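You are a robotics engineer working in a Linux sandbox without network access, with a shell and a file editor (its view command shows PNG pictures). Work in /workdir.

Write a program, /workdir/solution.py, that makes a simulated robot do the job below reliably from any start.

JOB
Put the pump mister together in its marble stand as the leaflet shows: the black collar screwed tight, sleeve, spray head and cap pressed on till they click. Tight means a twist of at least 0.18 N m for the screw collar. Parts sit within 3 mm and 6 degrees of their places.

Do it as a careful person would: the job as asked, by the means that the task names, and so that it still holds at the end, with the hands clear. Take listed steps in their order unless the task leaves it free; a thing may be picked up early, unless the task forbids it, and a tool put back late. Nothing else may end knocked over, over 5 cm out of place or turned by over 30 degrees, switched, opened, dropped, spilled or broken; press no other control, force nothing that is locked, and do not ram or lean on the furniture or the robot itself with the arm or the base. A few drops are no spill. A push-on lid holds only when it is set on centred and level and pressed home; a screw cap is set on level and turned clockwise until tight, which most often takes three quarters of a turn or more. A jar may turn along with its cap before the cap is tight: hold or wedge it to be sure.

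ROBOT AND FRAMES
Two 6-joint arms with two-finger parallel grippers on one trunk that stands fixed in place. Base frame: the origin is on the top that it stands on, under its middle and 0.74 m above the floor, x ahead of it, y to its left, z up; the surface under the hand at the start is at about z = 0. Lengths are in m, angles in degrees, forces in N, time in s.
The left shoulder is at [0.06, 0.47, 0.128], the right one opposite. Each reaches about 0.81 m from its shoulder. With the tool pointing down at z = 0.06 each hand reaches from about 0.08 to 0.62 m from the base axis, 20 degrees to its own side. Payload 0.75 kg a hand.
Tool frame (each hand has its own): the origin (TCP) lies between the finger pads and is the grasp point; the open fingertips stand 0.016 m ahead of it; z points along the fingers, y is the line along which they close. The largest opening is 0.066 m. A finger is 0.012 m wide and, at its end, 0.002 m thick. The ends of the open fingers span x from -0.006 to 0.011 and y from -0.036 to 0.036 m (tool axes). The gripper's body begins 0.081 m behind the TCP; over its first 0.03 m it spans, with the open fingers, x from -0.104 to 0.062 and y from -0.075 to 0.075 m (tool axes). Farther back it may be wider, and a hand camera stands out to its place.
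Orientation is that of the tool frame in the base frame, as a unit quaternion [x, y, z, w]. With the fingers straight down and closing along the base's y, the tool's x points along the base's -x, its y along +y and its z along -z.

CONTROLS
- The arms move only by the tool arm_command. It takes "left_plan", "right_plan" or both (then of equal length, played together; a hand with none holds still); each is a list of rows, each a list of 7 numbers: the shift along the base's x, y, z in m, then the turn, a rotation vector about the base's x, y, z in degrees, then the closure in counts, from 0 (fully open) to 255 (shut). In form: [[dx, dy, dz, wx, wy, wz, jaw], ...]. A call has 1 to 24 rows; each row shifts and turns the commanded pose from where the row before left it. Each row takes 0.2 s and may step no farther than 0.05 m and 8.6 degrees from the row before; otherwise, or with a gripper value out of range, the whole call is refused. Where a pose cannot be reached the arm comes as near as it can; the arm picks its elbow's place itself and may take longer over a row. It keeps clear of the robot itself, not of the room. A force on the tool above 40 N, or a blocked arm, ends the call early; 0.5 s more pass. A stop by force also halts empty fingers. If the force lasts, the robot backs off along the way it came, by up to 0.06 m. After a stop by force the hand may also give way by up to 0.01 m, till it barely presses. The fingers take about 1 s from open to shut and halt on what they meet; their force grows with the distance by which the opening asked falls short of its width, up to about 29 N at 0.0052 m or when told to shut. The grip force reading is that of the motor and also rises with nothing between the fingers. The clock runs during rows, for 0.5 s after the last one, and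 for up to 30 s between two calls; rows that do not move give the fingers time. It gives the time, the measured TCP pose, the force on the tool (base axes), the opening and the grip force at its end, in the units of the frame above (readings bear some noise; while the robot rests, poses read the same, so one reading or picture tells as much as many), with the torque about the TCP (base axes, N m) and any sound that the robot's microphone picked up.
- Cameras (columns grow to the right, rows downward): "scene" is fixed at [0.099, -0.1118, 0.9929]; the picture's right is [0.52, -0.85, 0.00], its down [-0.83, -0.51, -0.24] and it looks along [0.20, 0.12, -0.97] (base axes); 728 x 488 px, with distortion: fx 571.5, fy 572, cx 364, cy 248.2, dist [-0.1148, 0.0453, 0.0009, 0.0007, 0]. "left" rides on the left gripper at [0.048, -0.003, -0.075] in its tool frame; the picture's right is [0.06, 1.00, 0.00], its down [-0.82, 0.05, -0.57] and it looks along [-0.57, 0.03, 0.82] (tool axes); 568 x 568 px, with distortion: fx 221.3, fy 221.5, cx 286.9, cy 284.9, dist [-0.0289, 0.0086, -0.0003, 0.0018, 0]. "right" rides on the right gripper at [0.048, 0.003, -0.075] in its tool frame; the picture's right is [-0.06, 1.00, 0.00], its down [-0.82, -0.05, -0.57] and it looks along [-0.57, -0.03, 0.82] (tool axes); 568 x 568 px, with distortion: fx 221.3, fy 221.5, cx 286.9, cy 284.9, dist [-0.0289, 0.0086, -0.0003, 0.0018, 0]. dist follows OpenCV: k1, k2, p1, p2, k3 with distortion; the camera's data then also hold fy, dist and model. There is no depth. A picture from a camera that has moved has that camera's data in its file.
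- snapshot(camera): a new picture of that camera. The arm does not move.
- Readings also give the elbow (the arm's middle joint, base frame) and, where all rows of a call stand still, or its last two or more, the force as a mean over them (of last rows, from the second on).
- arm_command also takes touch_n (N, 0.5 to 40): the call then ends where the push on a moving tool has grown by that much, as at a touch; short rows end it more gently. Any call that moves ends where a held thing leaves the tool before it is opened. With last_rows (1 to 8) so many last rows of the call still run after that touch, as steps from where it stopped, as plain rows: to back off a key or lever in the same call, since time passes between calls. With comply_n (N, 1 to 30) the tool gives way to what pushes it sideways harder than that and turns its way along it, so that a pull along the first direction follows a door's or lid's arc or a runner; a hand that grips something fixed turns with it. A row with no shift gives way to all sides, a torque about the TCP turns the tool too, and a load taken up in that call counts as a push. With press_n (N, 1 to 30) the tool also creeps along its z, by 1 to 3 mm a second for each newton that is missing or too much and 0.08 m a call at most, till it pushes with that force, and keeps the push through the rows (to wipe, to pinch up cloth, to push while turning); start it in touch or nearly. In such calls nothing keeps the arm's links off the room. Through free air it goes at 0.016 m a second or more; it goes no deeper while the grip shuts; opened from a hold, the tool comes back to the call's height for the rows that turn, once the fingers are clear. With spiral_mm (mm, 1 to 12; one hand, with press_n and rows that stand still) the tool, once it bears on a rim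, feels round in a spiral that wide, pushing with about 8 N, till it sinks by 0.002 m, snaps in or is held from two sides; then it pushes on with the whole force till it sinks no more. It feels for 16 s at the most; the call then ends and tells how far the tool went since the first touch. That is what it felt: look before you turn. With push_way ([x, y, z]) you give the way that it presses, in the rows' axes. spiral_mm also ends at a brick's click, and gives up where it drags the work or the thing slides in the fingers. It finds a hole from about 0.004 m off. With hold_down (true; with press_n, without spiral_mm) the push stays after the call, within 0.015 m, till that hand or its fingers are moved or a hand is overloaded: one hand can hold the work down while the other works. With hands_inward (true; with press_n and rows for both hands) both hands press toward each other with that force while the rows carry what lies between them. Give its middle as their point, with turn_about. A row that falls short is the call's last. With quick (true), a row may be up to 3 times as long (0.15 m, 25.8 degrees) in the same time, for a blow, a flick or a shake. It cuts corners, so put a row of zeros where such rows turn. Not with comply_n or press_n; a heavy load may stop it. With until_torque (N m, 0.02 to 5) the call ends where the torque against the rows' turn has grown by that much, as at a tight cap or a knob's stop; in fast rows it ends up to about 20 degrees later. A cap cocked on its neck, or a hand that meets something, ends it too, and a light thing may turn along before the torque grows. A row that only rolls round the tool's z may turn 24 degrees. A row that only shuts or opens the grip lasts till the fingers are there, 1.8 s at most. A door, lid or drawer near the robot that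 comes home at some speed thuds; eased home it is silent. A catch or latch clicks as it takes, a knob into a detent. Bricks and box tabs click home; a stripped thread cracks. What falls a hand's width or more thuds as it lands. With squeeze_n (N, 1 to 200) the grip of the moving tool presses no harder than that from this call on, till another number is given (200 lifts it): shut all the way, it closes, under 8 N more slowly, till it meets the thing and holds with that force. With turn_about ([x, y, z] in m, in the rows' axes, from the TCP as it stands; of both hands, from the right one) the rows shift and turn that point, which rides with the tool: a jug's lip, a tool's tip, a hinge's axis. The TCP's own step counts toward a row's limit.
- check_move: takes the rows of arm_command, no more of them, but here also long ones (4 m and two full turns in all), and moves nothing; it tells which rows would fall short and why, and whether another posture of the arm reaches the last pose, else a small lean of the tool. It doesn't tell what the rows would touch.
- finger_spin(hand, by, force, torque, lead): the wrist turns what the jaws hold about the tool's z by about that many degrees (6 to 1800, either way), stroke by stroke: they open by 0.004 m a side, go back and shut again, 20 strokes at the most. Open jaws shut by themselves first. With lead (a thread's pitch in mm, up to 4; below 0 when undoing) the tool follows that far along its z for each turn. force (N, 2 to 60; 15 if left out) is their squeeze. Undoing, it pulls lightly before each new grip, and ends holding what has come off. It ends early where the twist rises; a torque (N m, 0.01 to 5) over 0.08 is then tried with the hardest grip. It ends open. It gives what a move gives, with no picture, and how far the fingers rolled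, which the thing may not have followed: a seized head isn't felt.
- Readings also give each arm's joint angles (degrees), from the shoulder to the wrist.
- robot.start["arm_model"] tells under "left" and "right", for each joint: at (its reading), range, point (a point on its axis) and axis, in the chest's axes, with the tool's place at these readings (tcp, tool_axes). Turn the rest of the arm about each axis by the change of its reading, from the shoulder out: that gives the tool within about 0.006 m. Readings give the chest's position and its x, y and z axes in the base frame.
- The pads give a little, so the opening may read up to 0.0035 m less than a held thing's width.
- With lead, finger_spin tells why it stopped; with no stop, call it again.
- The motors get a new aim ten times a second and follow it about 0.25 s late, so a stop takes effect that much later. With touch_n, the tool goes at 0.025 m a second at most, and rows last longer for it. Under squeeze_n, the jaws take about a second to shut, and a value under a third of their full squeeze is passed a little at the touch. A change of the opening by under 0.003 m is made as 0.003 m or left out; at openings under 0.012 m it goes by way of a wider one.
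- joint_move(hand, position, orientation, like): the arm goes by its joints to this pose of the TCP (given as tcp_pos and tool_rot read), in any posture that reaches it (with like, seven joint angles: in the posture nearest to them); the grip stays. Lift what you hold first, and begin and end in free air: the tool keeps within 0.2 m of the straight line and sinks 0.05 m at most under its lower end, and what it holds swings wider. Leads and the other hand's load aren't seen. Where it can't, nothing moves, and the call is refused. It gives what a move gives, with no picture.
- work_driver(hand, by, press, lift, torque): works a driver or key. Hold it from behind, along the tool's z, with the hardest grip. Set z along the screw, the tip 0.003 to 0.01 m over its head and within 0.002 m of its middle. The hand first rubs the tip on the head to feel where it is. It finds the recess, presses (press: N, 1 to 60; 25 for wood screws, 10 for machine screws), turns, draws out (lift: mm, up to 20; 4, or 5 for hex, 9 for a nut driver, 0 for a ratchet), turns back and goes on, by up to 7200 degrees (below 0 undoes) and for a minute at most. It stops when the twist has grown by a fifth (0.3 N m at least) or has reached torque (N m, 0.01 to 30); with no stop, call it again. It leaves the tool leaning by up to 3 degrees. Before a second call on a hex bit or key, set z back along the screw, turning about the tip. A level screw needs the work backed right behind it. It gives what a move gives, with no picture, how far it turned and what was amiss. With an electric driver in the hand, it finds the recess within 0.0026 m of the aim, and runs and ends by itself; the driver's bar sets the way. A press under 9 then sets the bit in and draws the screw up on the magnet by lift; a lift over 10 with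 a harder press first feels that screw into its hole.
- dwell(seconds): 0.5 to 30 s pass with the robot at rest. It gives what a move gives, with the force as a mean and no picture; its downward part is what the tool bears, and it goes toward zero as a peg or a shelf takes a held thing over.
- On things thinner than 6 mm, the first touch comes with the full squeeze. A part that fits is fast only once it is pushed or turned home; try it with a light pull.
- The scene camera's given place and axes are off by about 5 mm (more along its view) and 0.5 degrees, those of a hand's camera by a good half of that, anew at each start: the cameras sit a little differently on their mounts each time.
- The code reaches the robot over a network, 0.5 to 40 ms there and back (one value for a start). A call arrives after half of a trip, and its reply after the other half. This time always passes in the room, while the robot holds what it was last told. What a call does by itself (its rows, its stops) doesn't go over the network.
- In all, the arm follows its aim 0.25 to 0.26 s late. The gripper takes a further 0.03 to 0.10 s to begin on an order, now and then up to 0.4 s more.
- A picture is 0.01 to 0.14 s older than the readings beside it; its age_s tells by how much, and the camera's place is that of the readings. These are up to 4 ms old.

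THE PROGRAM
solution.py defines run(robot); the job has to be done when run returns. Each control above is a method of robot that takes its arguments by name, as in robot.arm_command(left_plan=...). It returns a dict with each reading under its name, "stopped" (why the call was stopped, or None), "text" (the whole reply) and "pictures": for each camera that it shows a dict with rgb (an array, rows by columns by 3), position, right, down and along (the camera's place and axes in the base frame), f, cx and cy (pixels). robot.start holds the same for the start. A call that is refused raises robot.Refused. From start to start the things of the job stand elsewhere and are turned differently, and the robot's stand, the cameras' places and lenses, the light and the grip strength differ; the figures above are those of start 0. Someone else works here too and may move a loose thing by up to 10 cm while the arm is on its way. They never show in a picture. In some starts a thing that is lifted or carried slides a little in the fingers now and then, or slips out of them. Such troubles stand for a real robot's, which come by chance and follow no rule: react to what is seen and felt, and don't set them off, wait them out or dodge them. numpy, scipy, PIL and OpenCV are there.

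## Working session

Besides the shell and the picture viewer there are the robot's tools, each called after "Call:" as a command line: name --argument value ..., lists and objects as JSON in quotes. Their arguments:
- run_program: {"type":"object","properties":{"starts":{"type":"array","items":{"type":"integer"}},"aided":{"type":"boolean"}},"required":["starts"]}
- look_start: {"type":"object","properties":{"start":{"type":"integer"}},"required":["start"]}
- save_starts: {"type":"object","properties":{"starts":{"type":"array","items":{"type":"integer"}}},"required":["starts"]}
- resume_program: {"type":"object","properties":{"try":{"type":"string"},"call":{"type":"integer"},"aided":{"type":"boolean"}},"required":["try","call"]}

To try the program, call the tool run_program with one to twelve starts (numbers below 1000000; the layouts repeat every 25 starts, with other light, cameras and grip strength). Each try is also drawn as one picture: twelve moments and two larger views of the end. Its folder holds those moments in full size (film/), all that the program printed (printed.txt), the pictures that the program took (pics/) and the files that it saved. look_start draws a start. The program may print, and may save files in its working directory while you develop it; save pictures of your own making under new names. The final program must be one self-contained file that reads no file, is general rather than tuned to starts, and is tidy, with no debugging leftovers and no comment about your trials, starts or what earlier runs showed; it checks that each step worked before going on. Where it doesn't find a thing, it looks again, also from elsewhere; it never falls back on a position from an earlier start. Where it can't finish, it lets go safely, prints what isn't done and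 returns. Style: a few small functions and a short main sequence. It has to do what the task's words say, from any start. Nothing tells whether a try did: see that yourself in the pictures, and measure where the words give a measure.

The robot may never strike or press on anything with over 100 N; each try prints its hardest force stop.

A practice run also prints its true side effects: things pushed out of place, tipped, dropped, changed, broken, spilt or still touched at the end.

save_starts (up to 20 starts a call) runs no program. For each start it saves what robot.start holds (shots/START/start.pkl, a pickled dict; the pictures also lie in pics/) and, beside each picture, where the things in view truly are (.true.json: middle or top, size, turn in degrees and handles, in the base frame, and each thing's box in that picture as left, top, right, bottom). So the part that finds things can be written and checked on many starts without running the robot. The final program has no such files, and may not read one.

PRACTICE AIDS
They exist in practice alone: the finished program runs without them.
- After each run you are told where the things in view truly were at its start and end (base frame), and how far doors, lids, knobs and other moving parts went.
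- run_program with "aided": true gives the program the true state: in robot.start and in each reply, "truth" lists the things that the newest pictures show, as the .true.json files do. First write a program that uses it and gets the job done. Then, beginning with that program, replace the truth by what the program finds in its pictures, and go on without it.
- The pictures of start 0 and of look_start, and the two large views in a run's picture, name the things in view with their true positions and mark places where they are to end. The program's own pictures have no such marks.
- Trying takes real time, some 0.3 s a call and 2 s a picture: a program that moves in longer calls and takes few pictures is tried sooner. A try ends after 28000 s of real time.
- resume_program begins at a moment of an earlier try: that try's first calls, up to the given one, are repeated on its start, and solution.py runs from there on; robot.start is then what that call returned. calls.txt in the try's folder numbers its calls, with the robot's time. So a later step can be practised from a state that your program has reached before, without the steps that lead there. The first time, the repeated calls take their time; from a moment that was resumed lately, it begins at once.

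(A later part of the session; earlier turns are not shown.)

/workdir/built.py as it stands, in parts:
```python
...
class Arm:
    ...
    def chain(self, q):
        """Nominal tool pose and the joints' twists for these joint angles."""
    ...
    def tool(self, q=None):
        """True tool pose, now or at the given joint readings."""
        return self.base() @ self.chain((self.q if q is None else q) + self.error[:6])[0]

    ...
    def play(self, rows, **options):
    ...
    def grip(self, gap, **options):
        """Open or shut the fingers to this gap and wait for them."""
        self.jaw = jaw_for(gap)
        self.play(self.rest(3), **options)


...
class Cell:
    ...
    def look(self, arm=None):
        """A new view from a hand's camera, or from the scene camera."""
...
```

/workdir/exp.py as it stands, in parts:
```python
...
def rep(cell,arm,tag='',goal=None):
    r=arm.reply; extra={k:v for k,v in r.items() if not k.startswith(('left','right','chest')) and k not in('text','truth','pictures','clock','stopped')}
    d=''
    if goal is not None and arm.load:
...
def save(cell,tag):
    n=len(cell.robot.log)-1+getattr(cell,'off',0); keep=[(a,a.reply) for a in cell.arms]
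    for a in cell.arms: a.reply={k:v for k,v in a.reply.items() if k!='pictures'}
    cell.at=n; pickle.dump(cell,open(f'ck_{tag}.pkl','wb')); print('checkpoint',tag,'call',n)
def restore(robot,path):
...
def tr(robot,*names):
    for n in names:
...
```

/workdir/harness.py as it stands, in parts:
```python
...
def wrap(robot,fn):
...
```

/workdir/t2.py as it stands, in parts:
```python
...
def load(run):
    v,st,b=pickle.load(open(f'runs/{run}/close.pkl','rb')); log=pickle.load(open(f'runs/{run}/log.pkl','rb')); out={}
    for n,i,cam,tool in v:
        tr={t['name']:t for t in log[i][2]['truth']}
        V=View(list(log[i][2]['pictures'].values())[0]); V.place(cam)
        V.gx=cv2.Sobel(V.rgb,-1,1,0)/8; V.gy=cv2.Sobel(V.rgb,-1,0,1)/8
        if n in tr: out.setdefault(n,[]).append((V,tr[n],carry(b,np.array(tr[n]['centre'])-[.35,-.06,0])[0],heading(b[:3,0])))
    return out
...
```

```bash
cd /workdir && cat src/g_plan.py src/h_work.py
```

```text
# ---------------------------------------------------------------- keeping clear

def clearance(cell, points, skip=None):
    """Roughly how far points are from the table, the leaflet, the trunk and all things."""
    x, y, z = np.moveaxis(carry(inv(cell.fixture("board")), points), -1, 0)
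    board = np.maximum.reduce([np.abs(x) - BOARD_SIZE[0] / 2, np.abs(y) - BOARD_SIZE[1] / 2,
                               z - BOARD_SIZE[2]])
    leaflet = 0.8 * (BOARD_SIZE[0] / 2 + 0.015 - x) + 0.57 * z
    trunk = norm(points[..., :2], axis=-1) - 0.058
    return np.minimum.reduce([z, board, leaflet, trunk] + [
        thing.shape.distance(carry(inv(thing.pose), points)) for thing in cell.obstacles(skip)])


def gripper_points(gap):
    """Points on a gripper in its tool frame, and how much room each would like."""
    points = []
    for z in (16.5, 10, 2, -8, -18, -28, -38, -50, -65):
        low, high, inner, outer = (np.interp(-z, (-16.5, 18.5, 36, 65), column) for column in
                                   ((-2.5, -14.5, -21, -21), (9, 15, 20, 25), (0, 3, 5, 7), (2, 17, 38, 36)))
        points += [(x, side * (y + gap / MM / 2), z) for x in np.linspace(low, high, 3)
                   for y in (inner, outer) for side in (-1, 1)]
    points += [(x, y, -81) for x in np.linspace(-104, 62, 12) for y in np.linspace(-75, 75, 11)]
    points += [(x, y, -111) for x in (-104, 62) for y in np.linspace(-75, 75, 11)]
    points += [(x, y, -68) for x in (45, 60) for y in (-15, 0, 15)]
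    points = np.r_[np.array(points) * MM, *(section(z, 0.045, count=10)[0] for z in (-0.14, -0.17, -0.2))]
    return points, np.interp(points[:, 2], (-0.06, 0.01), (15 * MM, 3 * MM))


def room(cell, arm, tools, gap, skip=None, cargo=None):
    """How much of the room that it would like a gripper has at these poses; 0 is a touch."""
    points, wanted = gripper_points(gap)
    if cargo is not None:
        points, wanted = np.r_[points, cargo], np.r_[wanted, np.full(len(cargo), 5 * MM)]
    points, other = carry(tools, points), cell.other(arm)
    apart = KDTree(carry(other.tool(), gripper_points(other.gap)[0])).query(
        points, distance_upper_bound=0.1)[0] - 20 * MM
    return (np.minimum(clearance(cell, points, skip), apart) / wanted).min(-1)


def raised(tools, height):
    return shift(Z * height) @ tools


def aloft(arm, tool, height):
    """The tool brought up to a height, leaning outward as far as the arm's reach demands."""
    position = np.r_[tool[:2, 3], max(tool[2, 3], height)]
    axis = unit(np.cross(position - arm.shoulder, Z))
    tools = shift(position) @ turn(axis, np.arange(0, 50, 5) * DEG) @ pose(tool[:3, :3])
    return tools[np.argmax(np.minimum(arm.slack(tools), 0))]


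def travel(cell, arm, goal):
    """Move from free air to free air, as high over the things as is needed."""
    cargo = carry(arm.hold, arm.load.shape.points[::4]) if arm.load else None
    best = -np.inf, None
    for height in (0, *np.arange(0.1, 0.32, 0.03)):
        corners = [arm.q, *(arm.joints(aloft(arm, tool, height)) for tool in (arm.tool(), goal)),
                   arm.joints(goal)]
        path = np.array([arm.tool(q) for a, b in zip(corners, corners[1:]) for q in
                         np.linspace(a, b, int(np.abs(b - a)[:5].max() / (5 * DEG) + 1.9))[1:]] or [goal])
        free = room(cell, arm, path, arm.gap, arm.load, cargo)
        best = max(best, (free.min(), path), key=lambda trial: trial[0])
        if best[0] > min(1.5, 0.8 * free[0], 0.8 * free[-1]):
            break
    arm.move(*best[1])


def park(cell, arm):
    travel(cell, arm, viewpoint(arm, *PARKED))


def vantage(cell, arm, point, worth):
    """The best clear tool pose from which a hand's camera sees a point; worth rates the rays."""
    random, count = np.random.default_rng(0), 4000
    azimuth, tilt, roll, right, down, distance = random.uniform(
        (-1, -0.2, -0.9, -0.4, -0.7, 0.12), (1, 1.05, 0.9, 0.4, -0.25, 0.26), (count, 6)).T
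    tools = leaning(0 * Z, heading(point - arm.shoulder) + azimuth, tilt, roll)
    cameras = tools @ arm.mount
    rays = (cameras[:, :3, :3] @ unit(np.c_[right, down, np.ones(count)])[..., None])[..., 0]
    rays *= distance[:, None]
    tools[:, :3, 3] = point - rays - cameras[:, :3, 3]
    order = np.argsort(-worth(rays))
    for batch in np.array_split(order[arm.slack(tools[order]) > 3 * DEG], 20):
        for k in batch[room(cell, arm, tools[batch], MAX_GAP) > 1.5]:
            if not blocked(cell, point[None] - 0.03 * unit(rays[k]), point - rays[k]).any():
                return tools[k]
    raise Trouble(f"the {arm.side} hand has no clear view of {point.round(3)}")


# ---------------------------------------------------------------- choosing grasps

PITCHES = np.array([0, 10, 20, 30, 37, 45, 53, 60, 75, 90, 105, 120, 127, 135, 143, 150, 180])
PITCHES = np.r_[PITCHES, -PITCHES[1:-1]] * DEG


def hold_at(part, pitch):
    """The part's pose in the tool frame, with the tool at this angle to its axis."""
    height = part.grip * MM if abs(pitch) < 100 * DEG else part.shape.height - part.grip * MM
    pad = np.array([0 if part.name == "collar" and pitch == 0 else 3, 0, 16.5 - part.bite]) * MM
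    return shift(pad) @ turn(Y, pitch - np.pi) @ shift(-Z * height)


def best_tool(cell, arm, part, at, hold, headroom=0.05):
    """Cost and pose of the best tool pose that holds the part so when it is at this pose."""
    count = 4 if part.shape.square else 36
    tools = at @ turn(Z, np.arange(count) * 2 * np.pi / count) @ inv(hold)
    tools = tools[(tools[:, 2, 2] < -0.45) & (np.abs(tools[:, 2, 1]) < 0.32)]
    slack = np.minimum(arm.slack(tools), arm.slack(raised(tools, headroom))) if len(tools) else np.zeros(0)
    tools, slack = tools[slack > 2 * DEG], slack[slack > 2 * DEG]
    if not len(tools):
        return np.inf, None
    free = room(cell, arm, tools, part.width + 12 * MM, part)
    twist = np.abs(arm.joints(tools)[:, [3, 5]]) @ (0.3, 0.1)
    cost = (2 * ramp(free, 1.2, 0) ** 2 + ramp(slack, 15 * DEG, 0) ** 2 + twist
            + 1.5 * (1 + tools[:, 2, 2]) + 3 * np.abs(tools[:, 2, 1]))
    cost[free < 0.15] = np.inf
    return cost.min(), tools[cost.argmin()]


def grasp_costs(cell, part, at, final=False):
    """The cost of each arm and pitch for the part at this pose."""
    costs = np.full((2, len(PITCHES)), np.inf)
    for k, arm in enumerate(cell.arms):
        for n, pitch in enumerate(PITCHES):
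            if not final or part.name != "collar" or pitch == 0:
                headroom = part.entry * MM + 0.015 if final or part.name == "pump" else 0.05
                costs[k, n] = best_tool(cell, arm, part, at, hold_at(part, pitch), headroom)[0]
    return costs


def stopovers(cell, part):
    """Free places on the board where the part can be put down to be taken up anew."""
    spots = np.mgrid[-0.115:0.1:0.02, -0.2:0.2:0.02, 0:1].T.reshape(-1, 3) + Z * BOARD_SIZE
    spots = carry(cell.fixture("board"), spots)
    free = np.min([thing.shape.distance(carry(inv(thing.pose), spots + Z * 5 * MM))
                   for thing in cell.obstacles(part)], 0)
    spots = spots[free > part.shape.radius + 0.03]
    poses = []
    for arms in (cell.arms, cell.arms[1:]):
        reach = np.max([np.abs(norm(spots - arm.shoulder, axis=1) - 0.4) for arm in arms], 0)
        spot = spots[reach.argmin()]
        poses += [shift(spot) @ turn(Z, yaw) for yaw in np.arange(3 if part.shape.square else 1) * np.pi / 6]
        poses += [shift(spot + Z * part.shape.radius) @ turn(Z, yaw) @ turn(Y, np.pi / 2)
                  @ shift(-part.shape.middle) for yaw in np.arange(8) * np.pi / 4]
    return poses


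def plan_transfer(cell, part, goal):
    """The first leg of the best way to the goal: arm, hold and where the leg ends."""
    poses = [part.pose, goal]
    costs = [grasp_costs(cell, part, part.pose), grasp_costs(cell, part, goal, True)]
    if (costs[0] + costs[1]).min() > 4 and part.name != "pump":
        poses += stopovers(cell, part)
        costs += [grasp_costs(cell, part, at) for at in poses[2:]]
    costs = np.array(costs).reshape(len(poses), -1)
    legs = (costs[:, None] + costs).min(-1) + 2
    remaining = np.where(np.arange(len(poses)) == 1, 0, np.inf)
    for _ in range(3):
        remaining = np.minimum(remaining, (legs + remaining).min(1))
    target = 1 + (legs[0] + remaining)[1:].argmin()
    if np.isinf(legs[0, target] + remaining[target]):
        raise Trouble(f"neither hand can take up the {part.name} where it is")
    arm, pitch = divmod((costs[0] + costs[target]).argmin(), len(PITCHES))
    return cell.arms[arm], hold_at(part, PITCHES[pitch]), poses[target]


# ---------------------------------------------------------------- handling

def take(cell, arm, part, hold):
    """Pick a part up; a last look from just above it shows whether it is still there."""
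    headroom = part.entry * MM + 0.012 if part.name == "pump" else 0.05
    grasp = inv(part.pose) @ best_tool(cell, arm, part, part.pose, hold, headroom)[1]
    arm.jaw = jaw_for(part.width + 16 * MM)
    travel(cell, arm, raised(part.pose @ grasp, 0.05))
    if fit(cell, [part], [cell.look(arm)], (6, 4, 2, 2), RESTING)[0] < 0.45:
        raise Trouble(f"the {part.name} is no longer where it was")
    tool = part.pose @ grasp
    arm.move(raised(tool, 0.025), pace=0.01)
    arm.sink(tool, 0 * Z, 0)
    arm.grip(0)
    if abs(arm.gap - part.width + 1.5 * MM) > 4 * MM:
        raise Trouble(f"the fingers did not close on the {part.name}")
    hold = inv(arm.tool()) @ part.pose
    arm.load, arm.hold = part, shift(-Y * carry(hold, Z * part.grip * MM)) @ hold
    arm.move(*(raised(arm.tool(), h) for h in np.linspace(0, headroom, 6)[1:]), pace=0.012)


def anchor(cell, view, things):
    """Shift a view's camera so that these things, which are in place, match their edges."""
    poses = [thing.pose for thing in things]
    share, _ = fit(cell, things, [view], (8, 6, 4, 3, 2), SHIFTED, view.camera)
    view.place(poses[0] @ inv(things[0].pose) @ view.camera)
    for thing, known in zip(things, poses):
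        thing.pose = known
    return share


def measure_hold(cell, arm, work):
    """Measure, against the work below it, how a part sits in the hand; returns how well it matched."""
    part, view = arm.load, cell.look(arm)
    anchor(cell, view, work)
    pad = arm.tool() @ shift(Z * (16.5 - part.bite) * MM)
    poses = [pad @ turn(Y, angle * DEG) @ inv(pad) @ part.pose for angle in (0, -3, 3)]
    share, _, found = choose_pose(cell, part, [view], poses, IN_HAND, pad)
    part.pose = poses[0] if found is None else found
    arm.hold = inv(arm.tool()) @ part.pose
    return share
```

```bash
cd /workdir && cat harness.py common.py exp.py off.py last.py build.py solution.py
```

```text
import sys,pickle,time,traceback,io,contextlib
sys.path.insert(0,'/workdir')
import numpy as np
class Proxy:
    def __init__(s,robot):
        s._r=robot; s.start=robot.start; s.Refused=robot.Refused; s.log=[('start',{},robot.start)]; s.truth={}; s._t(robot.start)
    def _t(s,r):
        for t in r.get('truth') or []: s.truth[t['name']]=t
    def __getattr__(s,name):
        if name.startswith('__'): raise AttributeError(name)
        f=getattr(s._r,name)
        def call(**kw):
            try: r=f(**kw)
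            except s.Refused as e:
                s.log.append((name,kw,{'refused':str(e)})); raise
            s.log.append((name,kw,r)); s._t(r)
            return r
        return call
    def __reduce__(s): return (type(None),())
class Done(BaseException): pass
class Replay:
    class Refused(Exception): pass
    def __init__(s,run,stop=None):
        s.all=pickle.load(open(run+'/log.pkl','rb')); s.start=s.all[0][2]; s.i=0; s.stop=stop; s.truth={}; s.log=s.all[:1]
    def __getattr__(s,name):
        if name.startswith('__'): raise AttributeError(name)
        def call(**kw):
            s.i+=1
            if s.i>=len(s.all) or (s.stop and s.i>s.stop): raise Done('end of log')
            n,k,r=s.all[s.i]; s.log.append(s.all[s.i])
            if n!=name: raise Done(f'diverged at {s.i}: {n} vs {name}')
            if 'refused' in r: raise s.Refused(r['refused'])
            for t in r.get('truth') or []: s.truth[t['name']]=t
            return r
        return call
    def __reduce__(s): return (type(None),())
def wrap(robot,fn):
    p=Proxy(robot); out=open('dev.txt','w',buffering=1); t=time.time()
    try:
        with contextlib.redirect_stdout(out):
            try: fn(p)
            except Exception: traceback.print_exc(file=out)
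            print('calls',len(p.log),'real',round(time.time()-t))
    finally:
        pickle.dump(p.log,open('log.pkl','wb'))
import build,pickle,numpy as np,time,cv2,harness,vis,os,sys,glob
S=build.load(); globals().update({k:v for k,v in S.__dict__.items() if not k.startswith('__')})
np.set_printoptions(precision=2,suppress=True,linewidth=170)
NAMES={'bottle':"square mister bottle",'bush':"neck bush",'pump':"spray pump",'collar':"screw collar",'sleeve':"gold sleeve",'head':"spray head",'cap':"tall mister cap",'stand':"marble mister stand"}
def overlay(sh,T,V,size=300,c=None,h=None):
    c=carry(T,sh.middle) if c is None else c
    u=V.project(c); h=h or int(max(15,221*max(sh.height,2*sh.radius)*.85/np.linalg.norm(c-V.eye)))
    u=np.round(u); im=cv2.resize(cv2.getRectSubPix(V.rgb,(2*h+1,2*h+1),tuple(u)),(size,size),interpolation=cv2.INTER_CUBIC)
    im=(255*np.clip(im/np.percentile(im,99.5),0,1)**.7).astype(np.uint8)
    dots(im,sh,T,V,u,h,size)
    return im
def dots(im,sh,T,V,u,h,size):
    p,o,t,ol,ho=sh.edges(carry(inv(T),V.eye)); px=(V.project(carry(T,p))-u+h+.5)*size/(2*h+1)-.5
    for q,a,b in zip(px,ol,ho): cv2.circle(im,tuple(int(round(x)) for x in q),1,(0,255,0) if a else (0,255,255) if b else (255,0,0),-1)
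SURVEYS=sorted(glob.glob('/workdir/runs/00[79]_start*'))
from common import *
def rep(cell,arm,tag='',goal=None):
    r=arm.reply; extra={k:v for k,v in r.items() if not k.startswith(('left','right','chest')) and k not in('text','truth','pictures','clock','stopped')}
    d=''
    if goal is not None and arm.load:
        e=difference(arm.load.pose,goal); ax=arm.load.pose[:2,2]/DEG; d=f'pg {e[:3]/MM} lean {ax}'
    print(len(cell.robot.log)-1+getattr(cell,'off',0),tag,d,'F',arm.force,'gap',round(arm.gap*1000,1),(r['stopped'] or '')[:110],{k[:22]:v for k,v in extra.items() if not k.startswith('stopped')} or '')
def save(cell,tag):
    n=len(cell.robot.log)-1+getattr(cell,'off',0); keep=[(a,a.reply) for a in cell.arms]
    for a in cell.arms: a.reply={k:v for k,v in a.reply.items() if k!='pictures'}
    cell.at=n; pickle.dump(cell,open(f'ck_{tag}.pkl','wb')); print('checkpoint',tag,'call',n)
def restore(robot,path):
    cell=pickle.load(open(path,'rb')); cell.robot=robot; cell.off=cell.at
    cell.left.error, cell.right.error = cell.error[:18], cell.error[18:36]
    for a in cell.arms:
        a.robot=robot
        if hasattr(a,'bias'): a.command=a.command-a.bias; del a.bias; a.slip=0
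    new={p.name:p for p in make_parts()}
    for t in cell.things:
        if t.name in new:
            for k,v in vars(new[t.name]).items():
                if k!='pose': setattr(t,k,v)
    return cell,[t for t in cell.things if t.name in new]
def begin(robot):
    cell=Cell(robot); views=survey(cell)[:16]; parts=make_parts()
    cell.things=[Part('stand',STAND,black,pose=cell.fixture('stand'))]+parts
    top=Part('pump',PUMP_TOP,white); search(cell,top,views); parts[2].pose=shift(top.pose[:3,3])
    cell.things.append(Part('holder',HOLDER,pose=parts[2].pose))
    for p in parts:
        if p.name!='pump': search(cell,p,views)
    return cell,parts
_anchor=S.anchor; SEEN=[]
def anchor_(cell,v,work):
    e=v.eye.copy(); s=_anchor(cell,v,work); SEEN.append((v,round(float(s),2),(v.eye-e)/MM)); return s
S.anchor=anchor_
def measure(cell,arm,part,below,tag):
    live=hasattr(cell.robot,'_r')
    if live:
        for a in cell.arms: a.reply={k:v for k,v in a.reply.items() if k!='pictures'}
        blob=pickle.dumps((cell,arm,part,below))
    before=part.pose; s=measure_hold(cell,arm,below); views=[x[0] for x in SEEN[-1:]]
    if live: pickle.dump((blob,{kw['camera']:r for n,kw,r in cell.robot.log[-1:]},dict(cell.robot.truth)),open(f'meas_{tag}.pkl','wb'))
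    d=difference(part.pose,before); print('   measured',round(s,2),d[:3]/MM,d[3:]/DEG,'anchor',[x[1:] for x in SEEN[-1:]],'pose',part.pose[:3,3]/MM)
    ims=[]
    for v in views:
        c=part.pose[:3,3]+Z*min(part.shape.height/2,.01); u=np.round(v.project(c)); h=int(221*max(.04,part.shape.radius*2.6)/norm(c-v.eye))
        im=overlay(part.shape,part.pose,v,500,c,h)
        for t in below: dots(im,t.shape,t.pose,v,u,h,500)
        ims+=[im]
    ims+=[cv2.resize(v.rgb.astype(np.uint8),(500,500)) for v in views]
    vis.sheet(ims,f'm_{tag}.png',2)
    return views
def hover(cell,part,below):
    goal=cell.fixture('stand')@shift(Z*part.seat*MM)
    arm,hold,at=plan_transfer(cell,part,goal); print(part.name,arm.side,at is goal,'pitch',np.arccos(-hold[2,2])/DEG)
    take(cell,arm,part,hold); rep(cell,arm,'taken')
    tool=best_tool(cell,arm,part,goal,arm.hold,part.entry*MM+.015)[1]; goal=tool@arm.hold
    travel(cell,arm,raised(tool,part.entry*MM+.025)); arm.move(raised(tool,part.entry*MM+.014),pace=.01); rep(cell,arm,'hover',goal)
    for k,h in enumerate((8,3)):
        arm.sink(goal@inv(arm.hold),arm.hold[:3,3],(part.entry+h)*MM); rep(cell,arm,'sunk',goal)
        measure(cell,arm,part,below,f'{part.name[-4:]}{k}'); rep(cell,arm,'measured',goal)
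    return arm,goal
def tr(robot,*names):
    for n in names:
        t=robot.truth[NAMES[n.split()[-1]]]; print('   truth',n,t['centre'],t['foot_top_z'],'tilt',t['tilt'],'yaw',t['yaw'])
def down(cell,arm,goal,limit,step=2,most=60,lowest=-30):
    for k in range(most):
        arm.step_down(goal@inv(arm.hold),arm.hold[:3,3],step*MM); rep(cell,arm,'down',goal)
        if arm.force[2]>limit or arm.load.pose[2,3]-goal[2,3]<lowest*MM or arm.reply['stopped']: break
def leave(cell,arm,part,gap=10):
    arm.load=None; arm.grip(part.width+gap*MM); rep(cell,arm,'open')
    arm.move(raised(arm.tool(),.02),raised(arm.tool(),.04),raised(arm.tool(),.06))
def inspect(cell,arm,part,below,tag):
    vs=[cell.look(arm)]; before=part.pose
    sh=[round(anchor(cell,v,below),2) for v in vs]
    s=fit(cell,[part],vs,(8,6,4,2,2),np.array([.2,.2,4,.2,.2,.1])); print('   inspected',s,sh,difference(part.pose,before)[:3]/MM,'pose',part.pose[:3,3]/MM,'lean',part.pose[:2,2]/DEG)
    ims=[]
    for v in vs:
        c=carry(part.pose,Z*max(part.shape.height-.015,0)); u=np.round(v.project(c)); h=int(221*max(.03,part.shape.radius*2.6)/norm(c-v.eye))
        im=overlay(part.shape,part.pose,v,500,c,h)
        for t in below: dots(im,t.shape,t.pose,v,u,h,500)
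        ims+=[im]
    vis.sheet(ims,f'i_{tag}.png',2)
from exp import *
def at(run,ck):
    run=glob.glob(f'/workdir/runs/{run}_*')[0]; log=pickle.load(open(run+'/log.pkl','rb'))
    class R:
        Refused=Exception
        def snapshot(s,camera):
            for n,kw,r in log[s.i::-1]:
                if n=='snapshot' and kw['camera']==camera: return r
    r=R(); cell=pickle.load(open(f'{run}/ck_{ck}.pkl','rb')); r.i=cell.at-getattr(cell,'off',0)
    return restore(r,f'{run}/ck_{ck}.pkl')
from common import *
run=glob.glob(f'runs/{sys.argv[1]}_*')[0]; log=pickle.load(open(run+'/log.pkl','rb')); side=sys.argv[2]
for i,(n,kw,r) in list(enumerate(log))[int(sys.argv[3]):int(sys.argv[4]) if len(sys.argv)>4 else None]:
    if side+'_tcp_pos' in r and (side+'_plan' in kw or n!='arm_command'):
        rows=np.array(kw.get(side+'_plan',[[0]*7]))
        print(i,n[:6],len(rows),rows[:,:3].sum(0)*1000,'->',np.array(r[side+'_tcp_pos'])*1000,r[side+'_ft_force'],r[side+'_finger_gap'],r[side+'_finger_force'],r['stopped'] or '')
    else: print(i,n,kw.get('camera',''))
import glob
def source():
    return ''.join(open(f).read() for f in sorted(glob.glob('/workdir/src/*.py')))
def load(name='sol'):
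    import types,sys
    open('/workdir/built.py','w').write(source())
    m=types.ModuleType(name); sys.modules[name]=m
    exec(compile(source(),'/workdir/built.py','exec'),m.__dict__)
    return m
import sys; sys.path.insert(0,'/workdir')
from exp import *
def main(robot):
    cell,parts=restore(robot,'/workdir/runs/018_start5/ck_spun.pkl')
    part=parts[3]; below=parts[:3]; arm=cell.right; arm.load=None
    for k in range(2):
        r=robot.finger_spin(hand='right',by=720,force=25,torque=.25,lead=3); arm.read(r); rep(cell,arm,'spin'); print(r['text'][-260:],r['clock'],r['right_tcp_pos'],r['right_joint angles'])
        cell.look(arm); tr(robot,'collar','bottle')
    arm.jaw=0; arm.command=arm.q+arm.sag(arm.q); part.pose=cell.fixture('stand')@shift(Z*93*MM)
    t=raised(arm.tool(),.05); arm.move(raised(arm.tool(),.02),t); print('after lift',difference(arm.tool(),t)/MM)
    inspect(cell,arm,part,below,'collar'); part.pose=cell.fixture('stand')@shift(Z*93*MM); save(cell,'collar')
    part=parts[4]; below=parts[:4]
    arm,goal=hover(cell,part,below); save(cell,'hover'); tr(robot,'sleeve','collar')
    arm.play(arm.rest(2),press_n=5,push_way=[0,0,-1]); rep(cell,arm,'press',goal); print(arm.reply['text'][-300:],arm.reply['clock'])
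    cell.look(arm); tr(robot,'sleeve'); save(cell,'press')
def run(robot): harness.wrap(robot,main)
```

```bash
cd /workdir && cat runs/018_start5/dev.txt | cut -c1-420; echo ------; cat runs/019_start5/dev.txt | cut -c1-420; cat start0/pics/000_scene.json | head -c 1500; ls shots/5 shots/5/pics; python3 - <<'E'
import json
for t in json.load(open('/workdir/shots/5/pics/000_scene.true.json')) if True else []:
    print(t)
E
```

```text
243 start part-goal [ 0.71  1.09 20.47] lean [0.61 0.9 ] F [ 5.6  8.5 12.4] gap 28.2  
244 spiral part-goal [-1.37 -0.69  8.39] lean [0.7  1.21] F [0.1 0.4 2. ] gap 28.0 stopped in row 3 (right hand): it sank and bears again, or is held from two sides; the commanded pose is now the measured one {'the right tool went since the first touch': [-0.0014, -0.0009, -0.0115], 'stopped in row 3 (right hand)': 'it sank and bears again, or is held from two sides; the commanded pose is now the measured one'}
clock: 341.2
left_tcp_pos: [0.1653, 0.3295, 0.2297]
left_tool_rot: [0.444, 0.896, -0.018, -0.011]
left_ft_force: [-0.9, -0.2, -1.2]
left_mean force: [2.48, -3.04, 1.73]
left_ft_torque: [-0.1, -0.12, 0.01]
left_finger_gap: 0.066
left_finger_force: 0.1
left_joint angles: [50.4, -34.9, 0.0, 120.9, 2.4, 94.4, -2.3]
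left_elbow: [-0.018, 0.565, 0.408]
right_tcp_pos: [0.338, -0.0572, 0.1311]
right_tool_rot: [-0.46, 0.887, 0.013, 0.033]
right_ft_force: [0.1, 0.4, 2.0]
right_mean force: [3.12, 4.74, 10.07]
right_ft_torque: [-0.05, 0.01, -0.01]
right_finger_gap: 0.028
right_finger_force: 30.8
right_joint angles: [56.2, 26.3, 0.0, 71.4, -0.5, 78.2, 1.5]
right_elbow: [0.1629, -0.3151, 0.371]
right joints allow a turn about the tool's z of: [170.0, -170.0]
the right tool went since the first touch: [-0.0014, -0.0009, -0.0115]
chest position: [-0.0, -0.0002, 0.128]
chest axes: [[1.0, 0.0, 0.0], [0.0, 1.0, 0.0], [0.0, 0.0, 1.0]]
stopped in row 3 (right hand): it sank and bears again, or is held from two sides; the commanded pose is now the measured one
   truth collar [0.34, -0.06, 0.122] [0.107, 0.137] tilt 0 yaw 65.0
   truth bottle [0.34, -0.06, 0.069] [0.025, 0.112] tilt 0 yaw -180.0
246 rest part-goal [-1.37 -0.68  8.49] lean [0.71 1.21] F [0.7 0.6 0.9] gap 28.0  
checkpoint in call 246
247 spin part-goal [ 2.1  -1.16  0.18] lean [-1.   -6.52] F [-1.7 -1.3  2.3] gap 66.0  {'fingers rolled': 273.0, 'strokes': 5}
clock: 410.8
left_tcp_pos: [0.165, 0.3295, 0.2301]
left_tool_rot: [0.445, 0.895, -0.019, -0.011]
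left_ft_force: [0.6, -0.3, 0.6]
left_mean force: [0.05, 0.11, -0.05]
left_ft_torque: [0.01, -0.03, -0.01]
left_finger_gap: 0.066
left_finger_force: 0.0
left_joint angles: [50.3, -34.9, 0.0, 120.8, 2.5, 94.5, -2.3]
left_elbow: [-0.0189, 0.5651, 0.408]
right_tcp_pos: [0.339, -0.0594, 0.1227]
right_tool_rot: [0.731, 0.681, 0.029, -0.008]
right_ft_force: [-1.7, -1.3, 2.3]
right_mean force: [-1.24, -1.7, 1.44]
right_ft_torque: [-0.08, -0.04, 0.04]
right_finger_gap: 0.066
right_finger_force: 0.1
right_joint angles: [55.8, 26.7, 0.0, 72.4, 0.2, 77.4, 149.7]
right_elbow: [0.1659, -0.3151, 0.3691]
chest position: [-0.0, -0.0002, 0.128]
chest axes: [[1.0, 0.0, 0.0], [0.0, 1.0, 0.0], [0.0, 0.0, 1.0]]
fingers rolled: 273.0
strokes: 5
   truth collar [0.34, -0.06, 0.12] [0.105, 0.135] tilt 0 yaw 155.0
   truth bottle [0.34, -0.06, 0.069] [0.025, 0.112] tilt 0 yaw 179.0
checkpoint spun call 248
calls 6 real 60
------
249 spin  F [-1.  -1.3  1.1] gap 65.6  {'fingers rolled': 159.0, 'strokes': 4}
6
right_finger_force: 0.0
right_joint angles: [55.4, 28.3, 0.0, 71.1, 1.2, 77.8, 171.8]
right_elbow: [0.17, -0.3101, 0.3639]
chest position: [-0.0, -0.0002, 0.128]
chest axes: [[1.0, 0.0, 0.0], [0.0, 1.0, 0.0], [0.0, 0.0, 1.0]]
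fingers rolled: 159.0
strokes: 4 481.1 [0.3409, -0.0561, 0.1155] [55.4, 28.3, 0.0, 71.1, 1.2, 77.8, 171.8]
   truth collar [0.34, -0.06, 0.119] [0.104, 0.134] tilt 0 yaw 0.0
   truth bottle [0.34, -0.06, 0.069] [0.025, 0.112] tilt 0 yaw 180.0
251 spin  F [1.2 2.7 2.4] gap 65.6  {'fingers rolled': 161.0, 'strokes': 3}

right_finger_force: 0.1
right_joint angles: [54.9, 29.3, 0.0, 69.3, 1.7, 79.5, 175.4]
right_elbow: [0.1741, -0.307, 0.3599]
chest position: [-0.0, -0.0002, 0.128]
chest axes: [[1.0, 0.0, 0.0], [0.0, 1.0, 0.0], [0.0, 0.0, 1.0]]
fingers rolled: 161.0
strokes: 3 546.5 [0.3436, -0.0558, 0.116] [54.9, 29.3, 0.0, 69.3, 1.7, 79.5, 175.4]
   truth collar [0.34, -0.061, 0.118] [0.103, 0.133] tilt 0 yaw -161.0
   truth bottle [0.34, -0.061, 0.069] [0.025, 0.112] tilt 0 yaw 180.0
after lift [  0.29  -2.28 -18.12 -21.15  13.4    1.31]
   inspected (np.float64(0.7549633375082664), np.float64(37.750163922809236)) [np.float64(0.68)] [ 0.05  0.03 -3.19] pose [339.33 -59.82 101.81] lean [-0.02 -0.02]
checkpoint collar call 254
sleeve right True pitch 0.0
265 taken  F [-0.5  0.6 -5.1] gap 32.4  
267 hover pg [-0.74 -0.51 56.52] lean [ 0.01 -0.07] F [ 8.4 12.6  3. ] gap 32.4  
271 sunk pg [-0.9   0.39 49.41] lean [-0.09 -0.12] F [ 7.6 10.1  4.1] gap 32.4  
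   measured 0.67 [-0.48 -0.29  1.25] [ 0.14 -0.06 -0.01] anchor [(0.63, array([0.09, 0.14, 0.13]))] pose [337.9  -59.75 151.65]
272 measured pg [-1.38  0.1  50.65] lean [-0.15 -0.26] F [ 7.6 10.1  4.1] gap 32.4  
281 sunk pg [ 0.39 -2.   42.74] lean [0.21 0.3 ] F [-3.  -6.  -1.8] gap 32.4  
   measured 0.7 [1.07 0.07 1.13] [-0.24  0.13  0.05] anchor [(0.73, array([1.58, 0.4 , 0.78]))] pose [340.74 -61.78 144.86]
282 measured pg [ 1.47 -1.93 43.86] lean [0.34 0.54] F [-3.  -6.  -1.8] gap 32.4  
checkpoint hover call 282
   truth sleeve [0.34, -0.062, 0.16] [0.142, 0.178] tilt 0 yaw 135.0
   truth collar [0.34, -0.061, 0.118] [0.103, 0.133] tilt 0 yaw -161.0
283 press pg [ 1.79 -1.06 41.54] lean [0.29 0.39] F [0.8 0.7 4. ] gap 32.4  
 0.0324
right_finger_force: 31.5
right_joint angles: [56.1, 29.0, 0.0, 59.7, -0.5, 90.2, 0.9]
right_elbow: [0.1702, -0.3059, 0.3608]
right joints allow a turn about the tool's z of: [170.0, -170.0]
chest position: [-0.0, -0.0002, 0.128]
chest axes: [[1.0, 0.0, 0.0], [0.0, 1.0, 0.0], [0.0, 0.0, 1.0]] 587.3
   truth sleeve [0.34, -0.062, 0.158] [0.14, 0.176] tilt 0 yaw 135.0
checkpoint press call 284
calls 37 real 145
{"position": [0.099, -0.1118, 0.9929], "right": [0.5228, -0.8525, 0.0], "down": [-0.8279, -0.5077, -0.2383], "along": [0.2032, 0.1246, -0.9712], "f": 571.5, "cx": 364.0, "cy": 248.2, "fy": 572.0, "dist": [-0.1148, 0.0453, 0.0009, 0.0007, 0], "model": "radial", "age_s": 0.108}shots/5:
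pics
start.pkl

shots/5/pics:
000_left.json
000_left.png
000_left.true.json
000_right.json
000_right.png
000_right.true.json
000_scene.json
000_scene.png
000_scene.true.json
time_s
things
```

```bash
cd /workdir && python3 - <<'E'
import json
d=json.load(open('/workdir/shots/5/pics/000_scene.true.json'))
for t in d['things']: print(t)
E
cat runs/019_start5/printed.txt | tail -20; ls runs/019_start5 runs/019_start5/film
```

```text
{'name': 'square mister bottle', 'centre': [0.21, 0.079, 0.056], 'size': [0.044, 0.044, 0.087], 'yaw': -145.0, 'tilt': 0, 'foot_top_z': [0.012, 0.099], 'box': [260, 272, 296, 315]}
{'name': 'neck bush', 'centre': [0.415, 0.145, 0.02], 'size': [0.023, 0.023, 0.016], 'yaw': -156.0, 'tilt': 0, 'foot_top_z': [0.012, 0.028], 'box': [285, 187, 292, 199]}
{'name': 'spray pump', 'centre': [0.425, 0.065, 0.07], 'size': [0.02, 0.02, 0.104], 'yaw': 90.0, 'tilt': 0, 'foot_top_z': [0.018, 0.122], 'box': [318, 170, 329, 183]}
{'name': 'screw collar', 'centre': [0.433, -0.341, 0.015], 'size': [0.029, 0.029, 0.03], 'yaw': 27.0, 'tilt': 0, 'foot_top_z': [0.0, 0.03], 'box': [526, 242, 546, 263]}
{'name': 'gold sleeve', 'centre': [0.457, -0.094, 0.03], 'size': [0.04, 0.04, 0.036], 'yaw': 138.0, 'tilt': 0, 'foot_top_z': [0.012, 0.048], 'box': [401, 191, 422, 218]}
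{'name': 'spray head', 'centre': [0.291, -0.321, 0.008], 'size': [0.015, 0.015, 0.016], 'yaw': -127.0, 'tilt': 0, 'foot_top_z': [0.0, 0.016], 'box': [505, 316, 516, 326]}
{'name': 'tall mister cap', 'centre': [0.323, -0.172, 0.041], 'size': [0.04, 0.04, 0.057], 'yaw': -153.0, 'tilt': 0, 'foot_top_z': [0.012, 0.069], 'box': [422, 260, 449, 292]}
{'name': 'marble mister stand', 'centre': [0.34, -0.06, 0.03], 'size': [0.12, 0.12, 0.036], 'yaw': -90.0, 'tilt': 0, 'foot_top_z': [0.012, 0.048], 'box': [336, 213, 417, 294]}
{'name': 'mister work board', 'centre': [0.35, -0.06, 0.049], 'size': [0.46, 0.29, 0.098], 'yaw': -90.0, 'tilt': 0, 'foot_top_z': [0.0, 0.098], 'box': [236, 164, 513, 362]}
{'name': 'mister leaflet', 'centre': [0.61, -0.06, 0.133], 'size': [0.42, 0.193, 0.265], 'yaw': -90.0, 'tilt': 0, 'foot_top_z': [0.0, 0.265], 'box': [301, 4, 558, 209]}
{'name': 'black sock tray', 'centre': [0.285, -0.525, 0.018], 'size': [0.19, 0.18, 0.035], 'yaw': -90.0, 'tilt': 0, 'foot_top_z': [0.0, 0.035], 'box': [562, 292, 679, 412]}
runs/019_start5:
calls.txt
ck_collar.pkl
ck_hover.pkl
ck_press.pkl
dev.txt
film
film.png
i_collar.png
log.pkl
m_eeve0.png
m_eeve1.png
meas_eeve0.pkl
meas_eeve1.pkl
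pics
printed.txt
solution.py

runs/019_start5/film:
00_335s.png
01_335s.png
02_411s.png
03_411s.png
04_481s.png
05_481s.png
06_546s.png
07_546s.png
08_576s.png
09_576s.png
10_587s.png
11_587s.png
```

View /workdir/start0/pics/000_scene.png

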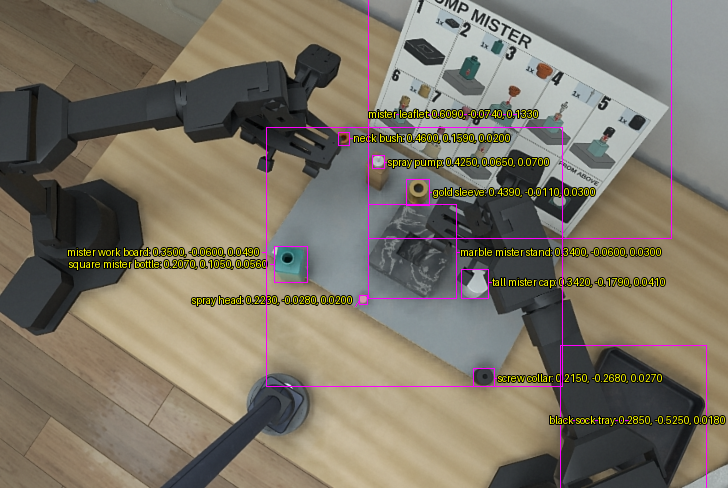

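```bash
cd /workdir && cat > solution.py <<'E'
import sys; sys.path.insert(0,'/workdir')
from exp import *
def roll(arm,to,step,**opt):
    angle=to-arm.command[5]/DEG; n=int(abs(angle)/step)+1
    axis=arm.chain(arm.command)[0][:3,2]
    rows=[[0,0,0,*(axis*angle/n),arm.jaw]]*n
    arm.command=arm.command+np.eye(6)[5]*angle*DEG
    ok=arm.play(rows,**opt)
    if not ok: arm.command=arm.q.copy()
    return ok
def rr(cell,arm,tag):
    rep(cell,arm,tag); r=arm.reply
    print('    tool',arm.tool()[:3,3]/MM,'lean',arm.tool()[:2,2]/DEG,'q',arm.q/DEG,'cmd-q',(arm.command-arm.q)/DEG,'T',r['right_ft_torque'],r['right_finger_force'],r['clock'])
def main(robot):
    cell,parts=restore(robot,'/workdir/runs/018_start5/ck_in.pkl')
    part=parts[3]; below=parts[:3]; arm=cell.right; arm.load=None
    arm.command=arm.q.copy(); rr(cell,arm,'start')
    for k in range(5):
        done=False
        for to in (-55,55,165):
            if to*DEG<arm.q[5]+.1: continue
            ok=roll(arm,to,12,until_torque=.25); rr(cell,arm,'roll')
            if not ok: done=True; break
        cell.look(arm); tr(robot,'collar','bottle')
        if done: break
        arm.play(arm.rows(arm.q+arm.sag(arm.q),.004)); rr(cell,arm,'unload')
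        arm.grip(part.width+8*MM); rr(cell,arm,'open')
        roll(arm,-165,23); rr(cell,arm,'back')
        arm.grip(0); rr(cell,arm,'shut')
    print(arm.reply['text'][-400:])
    save(cell,'tight')
def run(robot): harness.wrap(robot,main)
E
```

```text
(no output)
```

Call:
resume_program --try "018_start5" --call 246 --aided true

```text
start 5: the program ran to its end; ended at 421 s after 39 calls; force stops 0; side effects: none; picture: runs/020_start5/film.png
truly, at the start (base frame, m): square mister bottle middle [0.21, 0.079, 0.056], turned -145.0 degrees; neck bush middle [0.415, 0.145, 0.02], turned -156.0 degrees; spray pump middle [0.425, 0.065, 0.07], turned 90.0 degrees; screw collar middle [0.433, -0.341, 0.015], turned 27.0 degrees; gold sleeve middle [0.457, -0.094, 0.03], turned 138.0 degrees; spray head middle [0.291, -0.321, 0.008], turned -127.0 degrees; tall mister cap middle [0.323, -0.172, 0.041], turned -153.0 degrees; marble mister stand middle [0.34, -0.06, 0.03], turned -90.0 degrees; mister work board middle [0.35, -0.06, 0.049], turned -90.0 degrees; mister leaflet middle [0.61, -0.06, 0.133], turned -90.0 degrees; black sock tray middle [0.285, -0.525, 0.018], turned -90.0 degrees
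truly, at the end (base frame, m): square mister bottle middle [0.34, -0.06, 0.069], turned 180.0 degrees; neck bush middle [0.34, -0.06, 0.111], turned 160.0 degrees; spray pump middle [0.34, -0.06, 0.091], turned 119.0 degrees; screw collar middle [0.34, -0.06, 0.119], turned -64.0 degrees; gold sleeve middle [0.457, -0.094, 0.03], turned 138.0 degrees; tall mister cap middle [0.323, -0.172, 0.041], turned -153.0 degrees; marble mister stand middle [0.34, -0.06, 0.03], turned -90.0 degrees; mister work board middle [0.35, -0.06, 0.049], turned -90.0 degrees; mister leaflet middle [0.61, -0.06, 0.133], turned -90.0 degrees
```

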